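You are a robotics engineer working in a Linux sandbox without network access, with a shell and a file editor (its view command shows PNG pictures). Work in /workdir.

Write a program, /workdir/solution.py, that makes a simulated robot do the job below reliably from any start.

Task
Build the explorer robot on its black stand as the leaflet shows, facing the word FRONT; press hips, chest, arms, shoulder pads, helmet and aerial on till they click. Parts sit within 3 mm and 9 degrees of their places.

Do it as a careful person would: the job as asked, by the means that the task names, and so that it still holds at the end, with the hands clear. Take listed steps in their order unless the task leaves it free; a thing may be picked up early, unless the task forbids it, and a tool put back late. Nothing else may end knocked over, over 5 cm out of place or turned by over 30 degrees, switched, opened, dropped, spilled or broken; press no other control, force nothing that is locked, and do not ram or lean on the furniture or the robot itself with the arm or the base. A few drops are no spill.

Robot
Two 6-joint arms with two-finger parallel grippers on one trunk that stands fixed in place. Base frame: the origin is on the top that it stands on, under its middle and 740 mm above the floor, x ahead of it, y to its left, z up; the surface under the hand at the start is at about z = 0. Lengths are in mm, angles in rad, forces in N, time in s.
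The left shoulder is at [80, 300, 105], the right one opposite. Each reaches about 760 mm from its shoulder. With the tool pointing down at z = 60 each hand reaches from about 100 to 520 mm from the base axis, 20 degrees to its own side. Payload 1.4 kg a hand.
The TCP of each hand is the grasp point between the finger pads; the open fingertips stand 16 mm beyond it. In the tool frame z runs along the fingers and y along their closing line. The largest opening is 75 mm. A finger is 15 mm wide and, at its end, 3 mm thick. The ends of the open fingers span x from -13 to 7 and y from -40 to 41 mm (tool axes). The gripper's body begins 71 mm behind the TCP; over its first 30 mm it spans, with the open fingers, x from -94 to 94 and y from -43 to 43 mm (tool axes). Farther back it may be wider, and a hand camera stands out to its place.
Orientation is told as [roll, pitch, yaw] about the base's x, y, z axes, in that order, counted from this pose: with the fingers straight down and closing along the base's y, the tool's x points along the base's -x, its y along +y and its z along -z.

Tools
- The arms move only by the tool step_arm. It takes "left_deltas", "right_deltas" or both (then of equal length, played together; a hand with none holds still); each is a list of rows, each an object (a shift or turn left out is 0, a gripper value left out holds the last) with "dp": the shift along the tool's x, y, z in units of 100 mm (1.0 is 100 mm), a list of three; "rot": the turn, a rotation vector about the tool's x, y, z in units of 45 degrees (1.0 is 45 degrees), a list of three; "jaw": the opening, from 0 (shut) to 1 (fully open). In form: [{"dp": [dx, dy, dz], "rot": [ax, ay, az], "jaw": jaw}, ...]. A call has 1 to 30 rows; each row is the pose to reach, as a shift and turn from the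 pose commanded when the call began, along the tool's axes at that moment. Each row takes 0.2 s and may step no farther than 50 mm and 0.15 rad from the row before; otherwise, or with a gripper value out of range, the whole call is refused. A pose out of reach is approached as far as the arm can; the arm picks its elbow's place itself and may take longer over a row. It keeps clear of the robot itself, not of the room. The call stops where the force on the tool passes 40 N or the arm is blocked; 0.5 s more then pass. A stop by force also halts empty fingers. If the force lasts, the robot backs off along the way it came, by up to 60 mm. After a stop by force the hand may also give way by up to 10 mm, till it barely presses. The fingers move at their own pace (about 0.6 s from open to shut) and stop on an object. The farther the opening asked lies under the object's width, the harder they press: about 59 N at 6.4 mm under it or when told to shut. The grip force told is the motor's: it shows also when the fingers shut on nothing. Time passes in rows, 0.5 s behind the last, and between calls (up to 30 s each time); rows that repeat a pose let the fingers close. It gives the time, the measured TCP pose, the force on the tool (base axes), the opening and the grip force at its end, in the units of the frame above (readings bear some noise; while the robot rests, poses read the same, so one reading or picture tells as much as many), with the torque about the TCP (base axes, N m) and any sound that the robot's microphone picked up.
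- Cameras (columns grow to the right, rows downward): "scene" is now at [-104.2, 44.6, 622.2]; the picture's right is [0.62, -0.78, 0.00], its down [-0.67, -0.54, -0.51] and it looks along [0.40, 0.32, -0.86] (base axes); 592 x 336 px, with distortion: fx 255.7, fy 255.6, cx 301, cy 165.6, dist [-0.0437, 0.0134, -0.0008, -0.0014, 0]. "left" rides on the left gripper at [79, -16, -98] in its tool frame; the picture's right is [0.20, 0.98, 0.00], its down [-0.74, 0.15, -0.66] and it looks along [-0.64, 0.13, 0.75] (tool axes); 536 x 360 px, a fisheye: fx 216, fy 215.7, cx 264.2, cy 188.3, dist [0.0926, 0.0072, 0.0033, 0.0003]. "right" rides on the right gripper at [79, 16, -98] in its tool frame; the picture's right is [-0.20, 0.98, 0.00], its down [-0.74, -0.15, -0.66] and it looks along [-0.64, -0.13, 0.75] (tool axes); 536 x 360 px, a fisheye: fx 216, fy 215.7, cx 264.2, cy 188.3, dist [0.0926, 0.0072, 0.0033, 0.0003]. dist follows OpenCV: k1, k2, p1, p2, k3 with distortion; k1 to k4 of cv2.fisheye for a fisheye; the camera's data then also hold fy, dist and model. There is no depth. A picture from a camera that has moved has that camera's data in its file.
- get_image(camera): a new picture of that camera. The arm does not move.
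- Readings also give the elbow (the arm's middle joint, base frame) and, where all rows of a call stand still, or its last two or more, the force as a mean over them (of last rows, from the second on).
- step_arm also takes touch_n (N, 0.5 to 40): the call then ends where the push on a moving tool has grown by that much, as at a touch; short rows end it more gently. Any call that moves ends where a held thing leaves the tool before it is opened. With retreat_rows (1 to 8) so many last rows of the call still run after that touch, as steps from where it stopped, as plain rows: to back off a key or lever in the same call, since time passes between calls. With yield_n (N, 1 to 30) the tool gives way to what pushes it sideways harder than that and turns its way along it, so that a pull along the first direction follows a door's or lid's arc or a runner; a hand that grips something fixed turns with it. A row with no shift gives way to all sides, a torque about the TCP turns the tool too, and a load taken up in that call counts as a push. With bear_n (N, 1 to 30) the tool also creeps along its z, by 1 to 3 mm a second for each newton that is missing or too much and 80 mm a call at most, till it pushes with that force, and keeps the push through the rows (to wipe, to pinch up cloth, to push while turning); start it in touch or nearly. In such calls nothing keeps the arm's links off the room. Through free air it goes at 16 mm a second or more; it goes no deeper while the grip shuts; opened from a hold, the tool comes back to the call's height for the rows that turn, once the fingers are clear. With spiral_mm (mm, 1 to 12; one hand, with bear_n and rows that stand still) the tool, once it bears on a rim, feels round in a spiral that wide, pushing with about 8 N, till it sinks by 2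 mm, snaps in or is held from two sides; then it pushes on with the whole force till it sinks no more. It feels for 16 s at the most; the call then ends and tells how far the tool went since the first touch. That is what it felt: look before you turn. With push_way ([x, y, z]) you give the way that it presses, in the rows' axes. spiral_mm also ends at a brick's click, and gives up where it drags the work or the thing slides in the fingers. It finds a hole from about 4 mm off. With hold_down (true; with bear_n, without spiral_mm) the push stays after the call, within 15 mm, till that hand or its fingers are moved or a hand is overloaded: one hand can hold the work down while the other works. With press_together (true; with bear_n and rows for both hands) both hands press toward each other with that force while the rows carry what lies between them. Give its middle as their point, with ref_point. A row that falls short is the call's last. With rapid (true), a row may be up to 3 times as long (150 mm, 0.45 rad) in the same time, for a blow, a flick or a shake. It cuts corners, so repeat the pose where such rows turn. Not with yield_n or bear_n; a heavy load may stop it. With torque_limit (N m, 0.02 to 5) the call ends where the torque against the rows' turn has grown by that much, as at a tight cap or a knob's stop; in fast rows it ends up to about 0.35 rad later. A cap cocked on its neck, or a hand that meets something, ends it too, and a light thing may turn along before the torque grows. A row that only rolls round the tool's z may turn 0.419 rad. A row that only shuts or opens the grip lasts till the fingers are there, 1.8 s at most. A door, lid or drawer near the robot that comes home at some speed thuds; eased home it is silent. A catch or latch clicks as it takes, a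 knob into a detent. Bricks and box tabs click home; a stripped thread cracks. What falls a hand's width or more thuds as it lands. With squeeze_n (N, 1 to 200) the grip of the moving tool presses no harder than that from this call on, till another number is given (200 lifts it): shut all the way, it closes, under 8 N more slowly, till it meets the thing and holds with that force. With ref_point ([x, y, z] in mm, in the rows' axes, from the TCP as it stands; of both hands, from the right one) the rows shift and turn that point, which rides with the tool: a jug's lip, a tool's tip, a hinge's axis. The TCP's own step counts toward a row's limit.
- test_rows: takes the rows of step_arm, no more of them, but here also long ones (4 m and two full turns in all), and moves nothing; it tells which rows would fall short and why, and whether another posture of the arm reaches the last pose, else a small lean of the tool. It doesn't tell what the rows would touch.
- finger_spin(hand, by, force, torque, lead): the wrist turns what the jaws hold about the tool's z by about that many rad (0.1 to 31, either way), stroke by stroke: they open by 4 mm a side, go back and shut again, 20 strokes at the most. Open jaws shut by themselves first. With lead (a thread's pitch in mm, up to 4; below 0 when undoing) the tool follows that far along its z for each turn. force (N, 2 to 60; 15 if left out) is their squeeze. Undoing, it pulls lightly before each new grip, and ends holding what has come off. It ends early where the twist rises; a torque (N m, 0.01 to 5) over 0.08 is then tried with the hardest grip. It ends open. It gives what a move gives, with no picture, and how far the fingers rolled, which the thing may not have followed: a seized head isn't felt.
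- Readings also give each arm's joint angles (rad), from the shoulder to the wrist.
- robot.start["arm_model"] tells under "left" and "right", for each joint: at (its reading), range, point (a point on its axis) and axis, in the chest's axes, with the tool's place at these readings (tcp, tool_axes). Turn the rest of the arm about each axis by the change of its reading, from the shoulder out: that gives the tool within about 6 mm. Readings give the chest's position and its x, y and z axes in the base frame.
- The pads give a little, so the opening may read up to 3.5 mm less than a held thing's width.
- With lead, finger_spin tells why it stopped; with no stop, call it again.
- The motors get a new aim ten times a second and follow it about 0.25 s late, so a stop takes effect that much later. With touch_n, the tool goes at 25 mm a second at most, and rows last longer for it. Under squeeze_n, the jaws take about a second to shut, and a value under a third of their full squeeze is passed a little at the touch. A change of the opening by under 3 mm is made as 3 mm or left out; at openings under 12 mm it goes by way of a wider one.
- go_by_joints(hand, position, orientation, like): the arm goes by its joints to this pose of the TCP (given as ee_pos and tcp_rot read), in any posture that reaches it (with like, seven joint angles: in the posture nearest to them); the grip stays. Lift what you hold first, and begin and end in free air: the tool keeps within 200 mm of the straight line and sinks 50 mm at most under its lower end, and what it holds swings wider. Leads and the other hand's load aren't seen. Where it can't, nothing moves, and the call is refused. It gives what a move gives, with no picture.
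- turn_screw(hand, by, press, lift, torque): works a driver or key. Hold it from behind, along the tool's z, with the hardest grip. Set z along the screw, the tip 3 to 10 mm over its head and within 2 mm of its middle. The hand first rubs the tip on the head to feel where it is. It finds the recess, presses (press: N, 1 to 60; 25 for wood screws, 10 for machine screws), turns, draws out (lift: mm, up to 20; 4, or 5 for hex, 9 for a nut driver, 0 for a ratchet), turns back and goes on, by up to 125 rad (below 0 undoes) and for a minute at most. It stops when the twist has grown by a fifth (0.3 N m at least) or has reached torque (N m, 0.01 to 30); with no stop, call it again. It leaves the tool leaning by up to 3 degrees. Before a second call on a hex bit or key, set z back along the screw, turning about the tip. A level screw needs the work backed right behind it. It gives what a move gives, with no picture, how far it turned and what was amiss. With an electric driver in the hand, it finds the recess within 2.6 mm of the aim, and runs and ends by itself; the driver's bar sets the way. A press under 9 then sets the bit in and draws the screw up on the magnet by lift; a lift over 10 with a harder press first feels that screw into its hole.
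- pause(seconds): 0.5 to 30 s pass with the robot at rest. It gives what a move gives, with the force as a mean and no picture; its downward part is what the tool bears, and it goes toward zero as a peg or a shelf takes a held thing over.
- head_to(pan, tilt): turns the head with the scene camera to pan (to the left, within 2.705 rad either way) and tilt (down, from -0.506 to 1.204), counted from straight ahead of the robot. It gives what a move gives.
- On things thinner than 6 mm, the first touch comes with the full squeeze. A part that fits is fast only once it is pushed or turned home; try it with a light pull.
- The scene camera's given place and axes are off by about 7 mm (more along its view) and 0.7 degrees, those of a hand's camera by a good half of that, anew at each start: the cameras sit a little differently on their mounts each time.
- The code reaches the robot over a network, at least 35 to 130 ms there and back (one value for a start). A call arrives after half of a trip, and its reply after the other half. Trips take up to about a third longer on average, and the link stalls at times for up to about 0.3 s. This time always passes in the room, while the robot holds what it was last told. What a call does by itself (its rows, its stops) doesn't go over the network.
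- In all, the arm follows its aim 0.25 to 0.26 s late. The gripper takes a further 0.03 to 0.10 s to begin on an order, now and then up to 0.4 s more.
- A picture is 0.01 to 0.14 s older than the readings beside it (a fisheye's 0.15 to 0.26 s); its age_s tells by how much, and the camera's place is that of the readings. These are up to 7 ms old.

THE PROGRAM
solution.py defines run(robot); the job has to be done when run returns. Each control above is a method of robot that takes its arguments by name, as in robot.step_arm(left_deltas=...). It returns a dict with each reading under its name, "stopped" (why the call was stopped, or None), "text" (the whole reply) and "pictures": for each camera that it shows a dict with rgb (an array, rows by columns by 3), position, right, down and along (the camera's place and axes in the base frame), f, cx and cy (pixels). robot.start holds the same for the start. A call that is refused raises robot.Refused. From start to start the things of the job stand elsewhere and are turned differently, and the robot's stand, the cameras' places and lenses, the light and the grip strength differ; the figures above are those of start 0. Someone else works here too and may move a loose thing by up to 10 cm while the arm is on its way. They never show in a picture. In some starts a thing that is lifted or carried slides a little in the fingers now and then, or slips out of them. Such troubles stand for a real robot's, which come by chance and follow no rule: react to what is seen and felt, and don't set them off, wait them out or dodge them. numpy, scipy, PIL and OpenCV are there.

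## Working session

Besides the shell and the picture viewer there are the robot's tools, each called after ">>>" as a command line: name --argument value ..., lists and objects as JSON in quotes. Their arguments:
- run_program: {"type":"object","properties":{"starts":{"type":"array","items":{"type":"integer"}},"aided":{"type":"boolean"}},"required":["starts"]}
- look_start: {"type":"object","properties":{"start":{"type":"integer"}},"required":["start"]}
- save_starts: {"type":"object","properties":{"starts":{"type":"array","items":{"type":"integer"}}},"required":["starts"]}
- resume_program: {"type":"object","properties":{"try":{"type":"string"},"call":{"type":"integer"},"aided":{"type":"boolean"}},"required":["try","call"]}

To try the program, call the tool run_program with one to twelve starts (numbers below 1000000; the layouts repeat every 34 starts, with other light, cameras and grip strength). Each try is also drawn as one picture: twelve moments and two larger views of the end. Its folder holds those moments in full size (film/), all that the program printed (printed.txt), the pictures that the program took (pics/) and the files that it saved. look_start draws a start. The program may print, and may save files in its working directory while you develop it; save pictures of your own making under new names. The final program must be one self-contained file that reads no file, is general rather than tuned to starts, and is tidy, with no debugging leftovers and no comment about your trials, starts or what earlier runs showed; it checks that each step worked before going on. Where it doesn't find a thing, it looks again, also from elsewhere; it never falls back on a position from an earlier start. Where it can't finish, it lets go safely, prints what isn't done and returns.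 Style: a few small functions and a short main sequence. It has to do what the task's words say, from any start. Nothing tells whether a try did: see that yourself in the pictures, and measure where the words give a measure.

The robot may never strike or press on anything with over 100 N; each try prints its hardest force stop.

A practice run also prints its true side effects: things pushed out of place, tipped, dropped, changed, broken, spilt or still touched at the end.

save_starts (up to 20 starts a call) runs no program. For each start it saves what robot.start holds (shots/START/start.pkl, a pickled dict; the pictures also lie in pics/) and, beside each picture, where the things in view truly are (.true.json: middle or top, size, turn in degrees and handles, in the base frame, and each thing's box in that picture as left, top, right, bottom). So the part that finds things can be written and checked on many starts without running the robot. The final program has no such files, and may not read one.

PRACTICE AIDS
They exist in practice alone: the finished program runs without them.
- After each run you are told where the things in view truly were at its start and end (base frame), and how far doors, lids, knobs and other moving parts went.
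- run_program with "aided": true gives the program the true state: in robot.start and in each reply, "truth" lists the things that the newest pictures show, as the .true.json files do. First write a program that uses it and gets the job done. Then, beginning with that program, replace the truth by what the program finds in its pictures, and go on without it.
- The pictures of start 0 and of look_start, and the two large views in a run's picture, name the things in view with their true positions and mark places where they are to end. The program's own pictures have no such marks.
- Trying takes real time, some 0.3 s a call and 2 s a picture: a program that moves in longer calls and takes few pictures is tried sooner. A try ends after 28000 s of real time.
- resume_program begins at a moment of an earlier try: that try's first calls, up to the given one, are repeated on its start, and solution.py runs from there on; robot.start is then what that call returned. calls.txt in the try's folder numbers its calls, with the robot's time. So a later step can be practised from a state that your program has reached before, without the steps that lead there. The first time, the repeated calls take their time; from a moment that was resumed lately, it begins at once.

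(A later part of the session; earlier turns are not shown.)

```bash
cd /workdir && cat planner.py; sed -n 288,305p job.py
```

```text
from bench import *

# ---------------------------------------------------------------- planning grasps, pinches and new grips

FAR = 450  # beyond this distance from the base, a part may have to be drawn nearer
PINCH_REACH = 665  # beyond this, the fingers cannot get round a part as wide as the helmet
HOUSING = np.vstack([WRIST.dots[::3], WRIST.points, gripper(20).points[-8:]])
# first and last are the tool's pose in the part's frame as it is taken and as it is let go, before the pose that the
# hand comes from, goal where the part is brought, rest how it then lies, and ending what letting go there needs.
Plan = namedtuple("Plan", "cost first last width opening before ending goal rest")
Pinch = namedtuple("Pinch", "cost first last opening before")

def cheapest_chain(costs, tilts):
    """The cost of the best way from start to end, and its pairs of pose and grasp.

    Costs are by pose (start, end, then any places on the table) and grasp. If there are places, the way leads over
    one to three of them. They come in groups of tilts: a thing let go at any of these drops back into the first."""
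    to_go, layers, ways = costs[1], [], []
    for _ in range(3 if len(costs) > 2 else 1):
        if len(costs) > 2:
            leaving = np.repeat(costs[2::tilts] + to_go, tilts, 0)
            arriving = costs[2:] + leaving.min(1)[:, None] + 10 + 4 * (np.arange(len(leaving)) % tilts > 0)[:, None]
            layers.insert(0, (arriving.argmin(0), leaving.argmin(1)))
            to_go = arriving.min(0)
        k = (costs[0] + to_go).argmin()
        total, way = costs[0, k] + to_go[k], [(0, k)]
        for place_of, grasp_from in layers:
            n = place_of[k]
            way += [(n + 2, k), (n - n % tilts + 2, grasp_from[n])]
            k = grasp_from[n]
        ways.append((total, way + [(1, k)]))
    return min(ways)

def pinch_quality(poses, skin, halves):
    """For tool poses: how unsure a pinch is, and the middle and width of the skin within half its opening.

    It is sure where the fingers touch well inside their edges, right opposite each other, and not while open."""
    (tip, back, front, *_), R = FINGER[0], np.float32(poses[:, :3, :3].transpose(2, 0, 1))
    x, y, z = R @ np.float32(skin.T) - (R * np.float32(poses[:, :3, 3])).sum(-1, keepdims=True)
    depth = np.minimum(np.minimum(tip - z, front - x), (x - back + .95 * (tip - z)) / 1.38)
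    caught = (depth > 0) & (z > -25) & (np.abs(y) < halves[:, None])
    low, high = np.where(caught, y, OPEN).min(1), np.where(caught, y, -OPEN).max(1)
    sides = [caught & (np.abs(y - end[:, None]) < 1.8) for end in (low, high)]
    shallow = sum(np.maximum(0, 8 - (depth * side).max(1)) for side in sides)
    touches = np.array([[(v * side).sum(1) / (side.sum(1) + .01) for v in (x, z)] for side in sides])
    skew = np.hypot(*touches[0] - touches[1]) / (np.abs(high - low) + 5)
    outside = np.maximum(y - high[:, None], low[:, None] - y)
    grazed = (np.minimum(depth + 3, 16 + .2 * (tip - z) - outside) * (outside > 7)).max(1).clip(0, 6)
    sound = (caught.sum(1) > 10) & (np.maximum(high, -low) < halves - 2)
    return np.where(sound, 1.3 * shallow + 8 * skew + 1.5 * grazed, 30), (low + high) / 2, high - low

def pinch_poses(skin, azimuth, radius, dice, count=100000):
    """Tool poses, turned every way that keeps the hand off the table, whose tips reach just past a point of a skin."""
    slant, steepest = np.interp(radius, (500, 750), (100, 40)), np.interp(radius, (500, 750), (20, -45))
    angles = dice.uniform((azimuth - slant, -78, -115), (azimuth + slant, steepest, 115), (count, 3))
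    poses = np.tile(np.eye(4), (count, 1, 1))
    poses[:, :3, :3] = Rot.from_euler("ZYZ", angles, degrees=True).as_matrix() @ DOWN
    poses[:, :3, 3] = dice.choice(skin, count) - poses[:, :3, :3] @ (FINGERTIP - 7 * Z)
    return poses[(poses[:, 2, :3] @ HOUSING[::4].T).min(1) + poses[:, 2, 3] > 2]

def within_reach(arm, poses):
    """The tool poses, drawn back as far as the arm's reach asks."""
    back = np.zeros_like(poses)
    back[:, :2, 3] = -unit(poses[:, :2, 2])
    for step in (24, 12, 6, 3, 1.5, .75, .4):
        beyond = margin(arm.cal.rough_joints(poses + (step - .4) * back)) < .065
        poses = poses + beyond[:, None, None] * step * back
    return poses

class Planner(Bench):
    """Chooses grasps, and places on the table where a part can be gripped anew."""

    def __init__(self, robot):
        super().__init__(robot)
        self.known_pinches = {}

    def access(self, thing, at, G, width):
        """How the open hand gets at a thing that stands at a pose: cost, opening and the pose that it comes from."""
        others, T = self.obstacles(thing), at @ G
        for extra, need, cost in ((26, 5, 0), (16, 3, 1), (10, 1.5, 4)):
            opening = min(width + extra, OPEN)
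            if is_free(self.arm, T, opening, others, need, floor=need + 1.5, room=.04):
                before = way_out(self.arm, T, opening, others + [(thing.shape, at)], 1.4)
                if before is not None:
                    return cost, opening, before

    def release(self, thing, seat, G, width):
        """How far above its seat a part held thus has to be let go: cost and height."""
        others = self.obstacles(thing)
        joints = lambda height: self.arm.joints(seat.at(height) @ G)
        free = lambda height: min(clearance(self.arm, joints(height), w, others, far=6) for w in (width, width + 8))
        poses = [seat.at() @ G, seat.at(seat.entry + 10) @ G, seat.at(seat.entry + 10) @ seat.kind.lean @ G]
        if comfort(self.arm, np.array(poses)).max() == np.inf or free(seat.entry) < 2:
            return None
        for height in range(0, 1 if seat.click else min(53, int(seat.entry) - 6), 4):
            gap = free(height)
            roomy = gap > (4 if height > 8 else 1.5)
            if roomy and way_out(self.arm, seat.at(height) @ G, width + 8, others, 1.4) is not None:
                return height / 15 + (6 - gap) + (20 - self.headroom(seat, G)) / 3, height

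    def headroom(self, seat, G):
        """How high the arm can hover over a peg or hole with a part held thus."""
        hover = lambda height: seat.at(seat.entry + height) @ seat.kind.lean @ G
        return next((height for height in (20, 15) if margin(self.arm.joints(hover(height))) > .05), 10)

    def choose(self, thing, end, finish, limit, places=(), tilts=1):
        """The first move of the best way to bring a thing to the pose end, where finish(G, width) rates the grasp.

        The way is chosen by rough costs; each of its grasps is then checked in full, till a way has passed."""
        holds, spins, poses = grasps(thing.kind), thing.kind.spins, [thing.pose, end, *places]
        plain = np.array([g.G for g in holds])
        costs = np.array([[comfort(self.arm, T @ S @ plain) for S in spins] for T in poses], np.float32)
        costs += [g.drawback / 2 for g in holds]
        costs[1] *= 2 if places else 1
        least, found = costs.min(1), {}
        while len(found) < 4000:
            total, way = cheapest_chain(least, tilts)
            way = [(n, costs[n, :, k].argmin(), k) for n, k in way]
            unchecked = [link for link in way[-1:] + way if link not in found]
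            if total > limit:
                return None
            if not unchecked:
                (_, i, k), (n, j, _) = way[:2]
                return Plan(total, spins[i] @ plain[k], spins[j] @ plain[k], holds[k].width, *found[way[0]][1:],
                            found[way[1]][1], poses[n], poses[way[2][0] if places else n])
            n, i, k = link = unchecked[0]
            G, width = spins[i] @ plain[k], holds[k].width
            found[link] = holds[k].fits and (finish(G, width) if n == 1 else self.access(thing, poses[n], G, width))
            extra = found[link][0] - (1 if places else .2) if found[link] else np.inf
            costs[link if holds[k].fits else (..., k)] += extra * (2 if places and n == 1 else 1)
            least[:, k] = costs[:, :, k].min(1)

    def plan_mount(self, thing, seat, limit=50):
        """A flag that cannot well be mounted the right way round is mounted as nearly so as can be."""
        ways = [way for way in seat.turned(15) if self.nears(thing, way)]
        plans = (self.choose(thing, way.at(way.entry), partial(self.release, thing, way), bound)
                 for bound in ((14, limit) if seat.kind is FLAG else (limit,)) for way in ways)
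        return next(filter(None, plans), None)

    def nears(self, thing, seat):
        """Whether a flag that is in its fist would face better in this seat than it does now."""
        if not seat.yaw or seat.height_of(thing) is None:
            return True
        return abs(seat.yaw) + .1 < abs(difference(thing.pose, self.seat().at())[5])

    def plan_lift(self, thing, limit):
        return self.choose(thing, thing.pose, lambda G, width: (0, 0), limit)

    def plan_move(self, thing, goal):
        return self.choose(thing, goal, lambda G, width: self.access(thing, goal, G, width), 50)

    def plan_regrasp(self, thing, limit=120):
        """The move to a place on the table from which the thing will be easier to mount."""
        later, places = self.imagined(self.turn_of(thing), thing), self.places(thing)
        if not places:
            return None
        tasks = [(thing, seat.at(seat.entry), partial(later.release, thing, seat), limit)
                 for seat in later.seat().turned(45)]
        plan = next(filter(None, (self.choose(*task, places) for task in tasks)), None)
        if plan or thing.upright:
            return plan
        tilted = lambda T, way: thing.kind.tilted(T, way * unit(np.cross(Z, T[:3, 3] - BASE)))
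        return self.choose(*tasks[0], [U for T in places for U in (T, tilted(T, 1), tilted(T, -1))], 3)

    def spots(self, thing):
        """A few free places in front of the arm, the roomiest and handiest first."""
        trunk, found, spots = self.arm.cal.trunk(), [], []
        for radius, azimuth in itertools.product(range(170, 460, 35), range(-45, 44, 8)):
            p = apply(trunk, about_base(azimuth, radius, 0, 0)[:3, 3]) * [1, 1, 0]
            column = p + [[0, 0, z] for z in (5, 30, 60, 120, 160)]
            room = min(shape.gap(T, column).min() for shape, T in self.obstacles(thing)) - thing.shape.radius
            if room > 8:
                found.append((min(room, 90) / 15 - abs(radius - 270) / 60 - abs(azimuth) / 20, tuple(p)))
        for _, spot in sorted(found, reverse=True):
            if all(np.linalg.norm(np.subtract(spot, other)) > 60 for other in spots):
                spots.append(spot)
        return spots[:4]

    def places(self, thing):
        """Poses in which the thing could be set down; one that stands is kept standing."""
        kind = thing.kind
        rests = [T for T, lean in kind.rests if (lean > .15 if T[2, 2] > .99 else lean > .11 and not thing.upright)]
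        return [pose(rz(yaw), spot) @ pose(p=-apply(T, kind.shape.middle) * [1, 1, 0]) @ T
                for spot in self.spots(thing) for T in rests[:2 if kind is FLAG else 8] for yaw in kind.yaws(T, 20)]

    def imagined(self, steps, thing, alone=False):
        """The bench as it will be when so many steps are done; if alone, without loose parts but this thing."""
        twin = copy.copy(self)
        twin.things, twin.built = list(self.things), list(self.built)
        while len(twin.built) < steps:
            part = Thing(twin.seat().kind, twin.seat().at())
            used = [t for t in twin.loose() if t.kind is part.kind and t is not thing][:1]
            twin.things = [t for t in twin.things if t not in used] + [part]
            twin.built.append(part)
        twin.things = [t for t in twin.things if not alone or t is thing or t not in twin.loose()]
        return twin

    def turn_of(self, thing):
        """The next step that needs a part of this kind."""
        return first_step(thing.kind, len(self.built))

    def radius(self, thing):
        return self.bearing(thing.middle)[1]

    def way_to(self, thing, limit=14):
        """A grasp that lifts the thing, or else a pinch that draws it nearer or out of a tight spot."""
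        return self.plan_lift(thing, limit) or (self.radius(thing) > FAR or limit > 14) and self.pinch(thing, limit)

    def strain(self, poses):
        """A cost for tool poses that stretch the arm, or bring the hand's housing near the table or the leaflet."""
        q = self.arm.cal.rough_joints(poses)
        housing = np.swapaxes(poses[:, :3, :3] @ HOUSING.T + poses[:, :3, 3:], 1, 2)
        room = np.min([housing[..., 2] + 2] + [t.shape.gap(t.pose, housing) for t in self.all(LEAFLET)], (0, 2))
        costs = 3 * np.abs(q[:, 4] - np.pi / 2) + 10 * np.maximum(0, .65 - q[:, 2])
        costs = costs + np.maximum(0, 12 - room) / 5 + np.maximum(0, 6 - room)
        return np.where((margin(q) > .06) & (room > 2), costs, np.inf)

    def rate_pinches(self, thing, poses, halves):
        """Centres pinches on what they catch: poses, widths and costs. A good one also works high, low or short."""
        arm, skin, azimuth = self.arm, apply(thing.pose, thing.kind.skin), self.bearing(thing.middle)[0]
        poses = within_reach(arm, poses)
        poses[:, :3, 3] += pinch_quality(poses, skin, halves)[1][:, None] * poses[:, :3, 1]
        poses = within_reach(arm, poses)
        quality, middle, widths = pinch_quality(poses, skin, halves)
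        errors = 3 * Z, -3 * Z, rz(np.radians(azimuth)) @ X * 3
        worst = np.max([pinch_quality(poses, skin + error, halves)[0] for error in errors], 0)
        tilts = np.abs(poses[:, 2, 1])
        finger = poses[:, 2] @ [*FINGERTIP, 1] - (widths / 2 + 12) * tilts
        costs = (quality + worst) / 2 + (2 + widths / 10) * tilts + np.maximum(0, 9 - finger) / 2 + self.strain(poses)
        possible = (np.abs(middle) < 2.5) & (finger > 4) & (widths < OPEN - 20) & (quality < 30)
        return poses, widths, np.where(possible, costs, np.inf)

    def pinches(self, thing):
        """Cost, tool pose and opening of many pinches of a thing, before and after bettering by random changes."""
        dice = np.random.default_rng(0)
        poses = pinch_poses(apply(thing.pose, thing.kind.skin), *self.bearing(thing.middle), dice)
        poses = poses[margin(self.arm.cal.rough_joints(poses)) > 0][:2000]
        halves = dice.choice([12, 18, OPEN / 2], len(poses))
        poses, widths, costs = self.rate_pinches(thing, poses, halves)
        rough = [(costs[k], poses[k], widths[k] + 20) for k in np.argsort(costs)[:150]]
        for count, spread in zip(np.geomspace(600, 150, 30).astype(int), np.linspace(1, .2, 30)):
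            best = np.argsort(costs)[:count]
            poses, widths, costs, halves = (values[best] for values in (poses, widths, costs, halves))
            changes = dice.normal(0, spread, (len(poses), 6)) * [3, 3, 3, .07, .07, .07]
            changed = np.reshape([moved(T, d, apply(T, FINGERTIP)) for T, d in zip(poses, changes)], (-1, 4, 4))
            tried = self.rate_pinches(thing, changed, halves)
            better = tried[2] < costs
            poses[better], widths[better], costs[better] = (values[better] for values in tried)
        return list(zip(costs, poses, widths + 20)) + rough

    def pinch(self, thing, limit):
        """The best free pinch; the plan's last pose is where the tool draws the thing to, straight back if it can."""
        arm, far, others = self.arm, self.radius(thing) > FAR, self.obstacles(thing)
        key = b"".join(t.pose.tobytes() for t in [thing, *self.all(LEAFLET)])
        if key not in self.known_pinches:
            self.known_pinches[key] = self.pinches(thing)
        options = [(cost + 8 * abs(swerve) + arm.dislike(T[None])[0] / 2, T, opening, swerve)
                   for cost, T, opening in self.known_pinches[key]
                   if cost < limit and is_free(arm, T, opening, self.obstacles(), 2)
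                   for swerve in (0, .45, -.45, .9, -.9) if cost + 8 * abs(swerve) < limit]
        for cost, T, opening, swerve in sorted(options, key=itemgetter(0)):
            back = unit((T[:3, 0] * T[2, 2] ** 4 - T[:3, 2] + (BASE - thing.middle) / 600 * far) * [1, 1, 0])
            way = between(T, pose(p=(140 if far else 85) * rz(swerve) @ back) @ T, 14.1)
            way = list(itertools.takewhile(lambda U: is_free(arm, lifted(U, 5), opening, others, 4, floor=2), way))
            before = way_out(arm, T, opening, self.obstacles(), 2) if len(way) > 4 else None
            if before is not None:
                return Pinch(cost, inv(thing.pose) @ T, inv(thing.pose) @ way[-2], opening, before)

    def stroke(self, thing, rake, T, back, G, width):
        """How far a rake that is held thus and laid behind a thing at T can draw it back: cost and shift."""
        arm, hand, others = self.arm, T @ G, self.obstacles(rake, thing)
        held, drawn = (rake.shape, inv(G)), (thing.shape, inv(hand) @ pose(p=-8 * back) @ thing.pose)
        if all(is_free(arm, lifted(hand, height), width, self.obstacles(rake), 4, held) for height in (0, 20, 35)):
            free = lambda shift: all(is_free(arm, pose(p=shift) @ hand, width, others, 4, load, floor)
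                                     for load, floor in ((held, 0), (drawn, 9)))
            shifts = list(itertools.takewhile(free, np.outer(range(20, 221, 20), back)))
            if len(shifts) > 6:
                return (11 - len(shifts)) / 2, shifts[-2]

    def plan_rake(self, thing, rake):
        """A grasp with which the figure's left arm, tilted outward, hooks behind a far thing; or a move towards one."""
        azimuth, hook = self.bearing(thing.middle)[0], LEFT_FIST + 8 * Y
        plain, tasks = np.array([g.G for g in grasps(rake.kind)]), []
        for slant, roll, tilt, side in itertools.product((0, -12, 12), range(-24, 25, 12), (45, 55, 65, 75), (0, 1)):
            R = Rot.from_euler("ZXY", (azimuth + slant, roll, -tilt), degrees=True).as_matrix() @ rz(side * np.pi)
            back = rz(np.radians(azimuth + slant)) @ -X
            T = pose(R, thing.middle - 40 * back - R @ hook)
            T = lifted(T, 6 - rake.shape.bottom(T))
            if apply(T, hook)[2] < 28:
                tasks.append((comfort(self.arm, T @ plain).min(), T, partial(self.stroke, thing, rake, T, back)))
        for places in ((), self.places(rake)):
            plans = [self.choose(rake, T, stroke, 2 * cost + 25 if places else cost + 15, places)
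                     for cost, T, stroke in sorted(tasks, key=itemgetter(0))[:12] if cost < np.inf]
            if any(plans):
                return min(filter(None, plans), key=lambda plan: plan.cost)

    def blocker(self, thing):
        """The nearest loose part that keeps the hand from a thing."""
        arm, plan = self.arm, self.imagined(len(self.built), thing, True).way_to(thing, 25)
        poses = [thing.pose @ plan.first, thing.pose @ plan.last, plan.before] if plan else []
        gap = lambda other, T: clearance(arm, arm.joints(T), plan.opening, [(other.shape, other.pose)], floor=20)
        blockers = [other for other in self.loose() if other is not thing and any(gap(other, T) < 6 for T in poses)]
        return min(blockers, key=self.radius, default=None)

    def plan_nudge(self, thing):
        """If only the leaflet keeps the hand from a thing: a push that slides its near end back by 4 cm."""
        alone = self.imagined(len(self.built), thing, True)
        for leaflet in self.all(LEAFLET):
            if leaflet.shape.gap(leaflet.pose, thing.middle) > 150 or alone.way_to(thing):
                return None
            side = np.sign(apply(inv(leaflet.pose), thing.middle)[0])
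            goal = spun(leaflet.pose, side * .14, apply(leaflet.pose, -side * 90 * X))
            alone.things[alone.things.index(leaflet)] = Thing(LEAFLET, goal)
            return alone.way_to(thing) and self.plan_push(leaflet, side, goal)

    def plan_push(self, leaflet, side, goal):
        """The tool poses from and to which the shut fingers push one end of the leaflet, and where that then stands."""
        arm, others = self.arm, self.obstacles(leaflet)
        for x, z, slant, lean in itertools.product((190, 160, 130), (25, 50, 80), (-15, -30, 0), (40, 25, 10)):
            spot = np.array([side * x, .53 * z - 96, z])
            R = tool(self.bearing(apply(goal, spot))[0] + slant, lean)
            before = lambda board, gap: pose(R, apply(board, spot - gap * Y) - R @ FINGERTIP)
            if all(is_free(arm, before(board, 20), 1, others + [(leaflet.shape, board)], 6, room=.1)
                   for board in (leaflet.pose, goal)):
                return before(leaflet.pose, 20), before(goal, 0), goal
        return bool(plan)

    def urgent(self, thing):
        """Whether a far part had better be fetched now: the arms, or the next part, would stand in the way to it."""
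        step, arms = len(self.built), first_step(RIGHT_ARM)
        if self.radius(thing) <= FAR + 20:
            return False
        if self.turn_of(thing) > arms and (step >= arms or self.way_to(thing, 10)):
            return True
        return not self.imagined(step + 1, thing, True).way_to(thing, 10)

    def look_ahead(self):
        """Fetches the far parts of later steps before the growing figure stands in the arm's way."""
        for step in STEPS[len(self.built) + 1:]:
            for _ in range(8):
                far = [t for t in self.loose() if t.kind is step.kind and self.urgent(t)]
                if not (far and self.fetch(far[0])):
                    break
```

```bash
cd /workdir && cat pv.py; cat devrun.py; cat devsol.py; cat runs/067_start210926/printed.txt; ls runs/067_start210926; cat st.py
```

```text
"""pv.py FOLDER call... : the pictures taken at or after these calls"""
import sys,glob,os,cv2,json,numpy as np
f='/workdir/runs/'+sys.argv[1]
calls=[int(l.split()[0]) for l in open(f+'/calls.txt') if 'get_image' in l]
pics=sorted(glob.glob(f+'/pics/*_left.png'),key=lambda p:int(os.path.basename(p).split('_')[0]))[1:]
def at(c): k=int(np.searchsorted(calls,c)); return calls[k],pics[k]
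if __name__=='__main__':
    want=[]
    for a in sys.argv[2:]:
        want+=[c for c in calls if int(a.split('-')[0])<=c<=int(a.split('-')[1])] if '-' in a else [int(a)]
    ims=[]
    for c in want:
        c,p=at(c); im=cv2.imread(p); cv2.putText(im,str(c),(5,20),0,.7,(0,255,255),2); ims.append(cv2.resize(im,None,fx=.75,fy=.75,interpolation=cv2.INTER_AREA) if len(want)>9 else im)
    n=4 if len(ims)>9 else 3
    while len(ims)%n: ims.append(ims[0]*0)
    cv2.imwrite('/workdir/v/a.png',np.vstack([np.hstack(ims[i:i+n]) for i in range(0,len(ims),n)]))
import sys, os, json, pickle, time, traceback
sys.path.insert(0,'/workdir')
from job import *
np.set_printoptions(precision=2,suppress=True,linewidth=200)
KINDS={'purple boot':BOOT,'white shin':SHIN,'grey thigh':THIGH,'black waist':WAIST,'blue air tank':TANK,'grey backpack':BACKPACK,'flag':FLAG,'yellow lantern':LANTERN,
 'white hip block':HIPS,'purple chest':CHEST,'orange shoulder pad':PAD,'white helmet':HELMET,'orange aerial':AERIAL,'figure stand':STAND}
LEAF=LEAFLET
def from_truth(n):
    out=[]
    for t in json.load(open(f'/workdir/runs/007_start{n}/truth.json')):
        k=KINDS.get(t['name'])
        if t['name']=='white arm': k=LEFT_ARM if t['centre'][0]<330 else RIGHT_ARM
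        yaw=t['yaw']
        if k is None and t['name']!='leaflet': continue
        if t['name']=='leaflet': k=LEAF; yaw=t['yaw']
        R=rz(np.radians(yaw)); T=pose(R,np.array(t['centre'])-R@k.shape.middle); T[2,3]=t['foot_top_z'][0]
        out.append(Thing(k,T))
        if k is LANTERN: out.append(Thing(RACK,pose(R,[*(np.array(t['centre'])+R@[0,32,0])[:2],0])))
    return out
class Logger:
    def __init__(s,robot): s.r=robot; s.Refused=robot.Refused; s.start=robot.start; s.log=[]
    def __getattr__(s,name):
        f=getattr(s.r,name)
        def g(**kw):
            r=f(**kw); s.log.append((name,kw,{k:v for k,v in r.items() if k!='pictures'})); return r
        return g
ALL={k.name:k for k in list(globals().values()) if isinstance(k,Kind)}
class Pk(pickle.Pickler):
    def persistent_id(s,o):
        if isinstance(o,Kind): return ('k',o.name)
        if isinstance(o,Shape):
            for k in ALL.values():
                if k.shape is o: return ('s',k.name)
        if isinstance(o,Logger): return ('r',0)
Job.known_pinches={}; Job.nudged=False; Job.mended=Job.given_up=0; Job.doing=[]
class Un(pickle.Unpickler):
    def persistent_load(s,i): return s.robot if i[0]=='r' else ALL[i[1]] if i[0]=='k' else ALL[i[1]].shape
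SHOTS=[]; CUR={}; T0=time.time()
_look=Arm.look
def logged(self):
    job=CUR['job']; p=_look(self); c=copy.copy(p); c.rgb=p.rgb.astype(np.uint8); c.tints=None
    SHOTS.append((c,[(t.kind.name,t.pose.copy()) for t in job.things],job.held and job.held.kind.name,job.in_hand,len(job.arm.robot.log))); return p
Arm.look=logged
def save_state(job,step):
    Pk(open(f'state{step}.pkl','wb')).dump(job); print('%d %s (call %d) wall %d cpu %d'%(step,STEPS[step][0].name,len(job.arm.robot.log)+CUR.get('base',0),time.time()-T0,time.process_time()))
def resume(robot,run,step,base):
    start=os.getcwd().split('_')[-1]
    u=Un(open(f'/workdir/runs/{run:03d}_{start}/state{step}.pkl','rb')); u.robot=Logger(robot); job=CUR['job']=u.load(); CUR['base']=base; return job
def setup(robot):
    job=CUR['job']=Job(Logger(robot))
    job.first_survey()
    return job
def gauge(job,truth):
    t=next(t for t in truth if t['name']=='figure stand'); R=rz(np.radians(t['yaw'])); T=pose(R,np.array(t['centre'])-R@STAND.shape.middle); T[2,3]=0
    return T@inv(job.all(STAND)[0].pose)
def drive(robot,first=0,last=20,res=None):
    go(resume(robot,*res) if res else setup(robot),first,last)
def go(job,first,last):
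    try:
        for step in range(first,last):
            save_state(job,step)
            if not job.complete(step): break
        if last==20: job.leave()
    except Exception: traceback.print_exc(file=sys.stdout)
    finish(job); print(' '*1500)
def finish(job):
    pickle.dump((SHOTS,job.arm.robot.log),open('log.pkl','wb'))
import sys; sys.path.insert(0,'/workdir')
from devrun import *
def run(robot): drive(robot)
step 13: stopped in row 6 (left hand): the held thing left the tool; the commanded pose is now the measured one
step 17: stopped in row 19 (left hand): the held thing left the tool; the commanded pose is now the measured one
step 17: no free way
step 17: no free way
step 17: there is no free place to look from
step 17: the helmet is not where it was
step 17: the helmet does not find its place
step 18: stopped in row 20 (left hand): the held thing left the tool; the commanded pose is now the measured one
step 18: no aerial is to be seen
step 18: no aerial is to be seen
step 18: no aerial is to be seen
step 18: no aerial is to be seen
step 18: no aerial is to be seen
step 18: no aerial is to be seen
step 18: no aerial is to be seen
step 18: no aerial is to be seen
step 18: no aerial is to be seen
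not mounted: aerial, lantern, flag
calls.txt
film
film.png
pics
printed.txt
solution.py
from show import *
def state(run,start,step):
    u=Un(open(f'/workdir/runs/{run:03d}_start{start}/state{step}.pkl','rb')); u.robot=None; job=CUR['job']=u.load(); job.arm.shunned=[]; job.other_hand=getattr(job,'other_hand',pose(p=(299,-241,150))); return job
def listing(job):
    for t in job.things:
        if t not in job.built: print('  ',t.kind.name,t.pose[:3,3].round(0),'up',t.pose[2,:3].round(1),'yaw %d'%np.degrees(np.arctan2(t.pose[1,0],t.pose[0,0])),'az/r %d %d'%job.bearing(t.middle))
lean=lambda T:round(np.degrees(np.arctan2(-T[2,0],-T[2,2])))
def tellplan(p,T=None): print(p and ('cost %.1f w %d'%(p.cost,p.width),p.goal is not None and p.goal[:3,3].round(),p.first[:3,3].round()))
def final(run,start,step,k=-1):
    job=state(run,start,step); shots,log=loadrun(run,start)
    job.things=list(job.built)
    for n,T in shots[k][1]:
        if not any(t.kind.name==n and np.linalg.norm(t.pose[:3,3]-T[:3,3])<8 for t in job.built): job.things.append(Thing(ALL[n],T))
    return job,shots,log
def live(job,shot):
    p=copy.copy(shot[0]); p.rgb=p.rgb.astype(np.float32); tint(p,job.arm.mat_colour); p.blockers=p.blockers[:1]; return p
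```

```bash
cd /workdir && python3 pv.py 067_start210926 580-660 && sed -n 575,665p runs/067_start210926/calls.txt | cut -c1-200
```

```text
575 1244.7 s step_arm
576 1247.3 s step_arm
577 1247.4 s get_image
578 1249.8 s step_arm
579 1251.0 s step_arm
580 1253.4 s step_arm
581 1253.5 s get_image
582 1260.9 s step_arm
583 1262.5 s step_arm
584 1262.6 s get_image
585 1265.2 s step_arm
586 1266.7 s step_arm
587 1266.8 s get_image
588 1268.7 s step_arm
589 1273.7 s step_arm
590 1274.5 s go_by_joints
591 1278.9 s step_arm
592 1279.0 s get_image
593 1282.3 s step_arm
594 1282.4 s get_image
595 1286.1 s step_arm
596 1286.2 s get_image
597 1292.2 s step_arm
598 1292.3 s get_image
599 1299.3 s step_arm
600 1300.1 s step_arm
601 1300.2 s get_image
602 1303.4 s step_arm
603 1303.5 s get_image
604 1307.4 s step_arm
605 1307.5 s get_image
606 1312.2 s step_arm
607 1312.3 s get_image
608 1317.2 s step_arm
609 1317.3 s get_image
610 1319.8 s step_arm
611 1319.9 s get_image
612 1324.2 s step_arm
613 1324.3 s get_image
614 1327.9 s step_arm
615 1328.0 s get_image
616 1332.6 s step_arm
617 1332.7 s get_image
618 1337.0 s step_arm
619 1337.1 s get_image
620 1370.7 s step_arm
621 1370.8 s get_image
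622 1373.8 s step_arm
623 1373.9 s get_image
624 1376.8 s step_arm
625 1376.9 s get_image
626 1380.1 s step_arm
627 1380.2 s get_image
628 1383.0 s step_arm
629 1383.1 s get_image
630 1388.7 s step_arm
631 1388.8 s get_image
632 1392.3 s step_arm
633 1392.4 s get_image
634 1396.3 s step_arm
635 1396.4 s get_image
636 1400.1 s step_arm
637 1400.2 s get_image
638 1403.5 s step_arm
639 1403.6 s get_image
640 1407.8 s step_arm
641 1407.9 s get_image
642 1411.2 s step_arm
643 1411.3 s get_image
644 1415.8 s step_arm
645 1415.9 s get_image
646 1423.0 s step_arm
647 1425.2 s step_arm
648 1425.4 s get_image
649 1459.0 s step_arm
650 1459.0 s get_image
651 1462.1 s step_arm
652 1462.2 s get_image
653 1465.4 s step_arm
654 1465.5 s get_image
655 1469.0 s step_arm
656 1469.2 s get_image
657 1472.1 s step_arm
658 1472.2 s get_image
659 1477.2 s step_arm
660 1477.3 s get_image
661 1482.0 s step_arm
662 1482.1 s get_image
663 1484.9 s step_arm
664 1485.0 s get_image
665 1488.6 s step_arm
```

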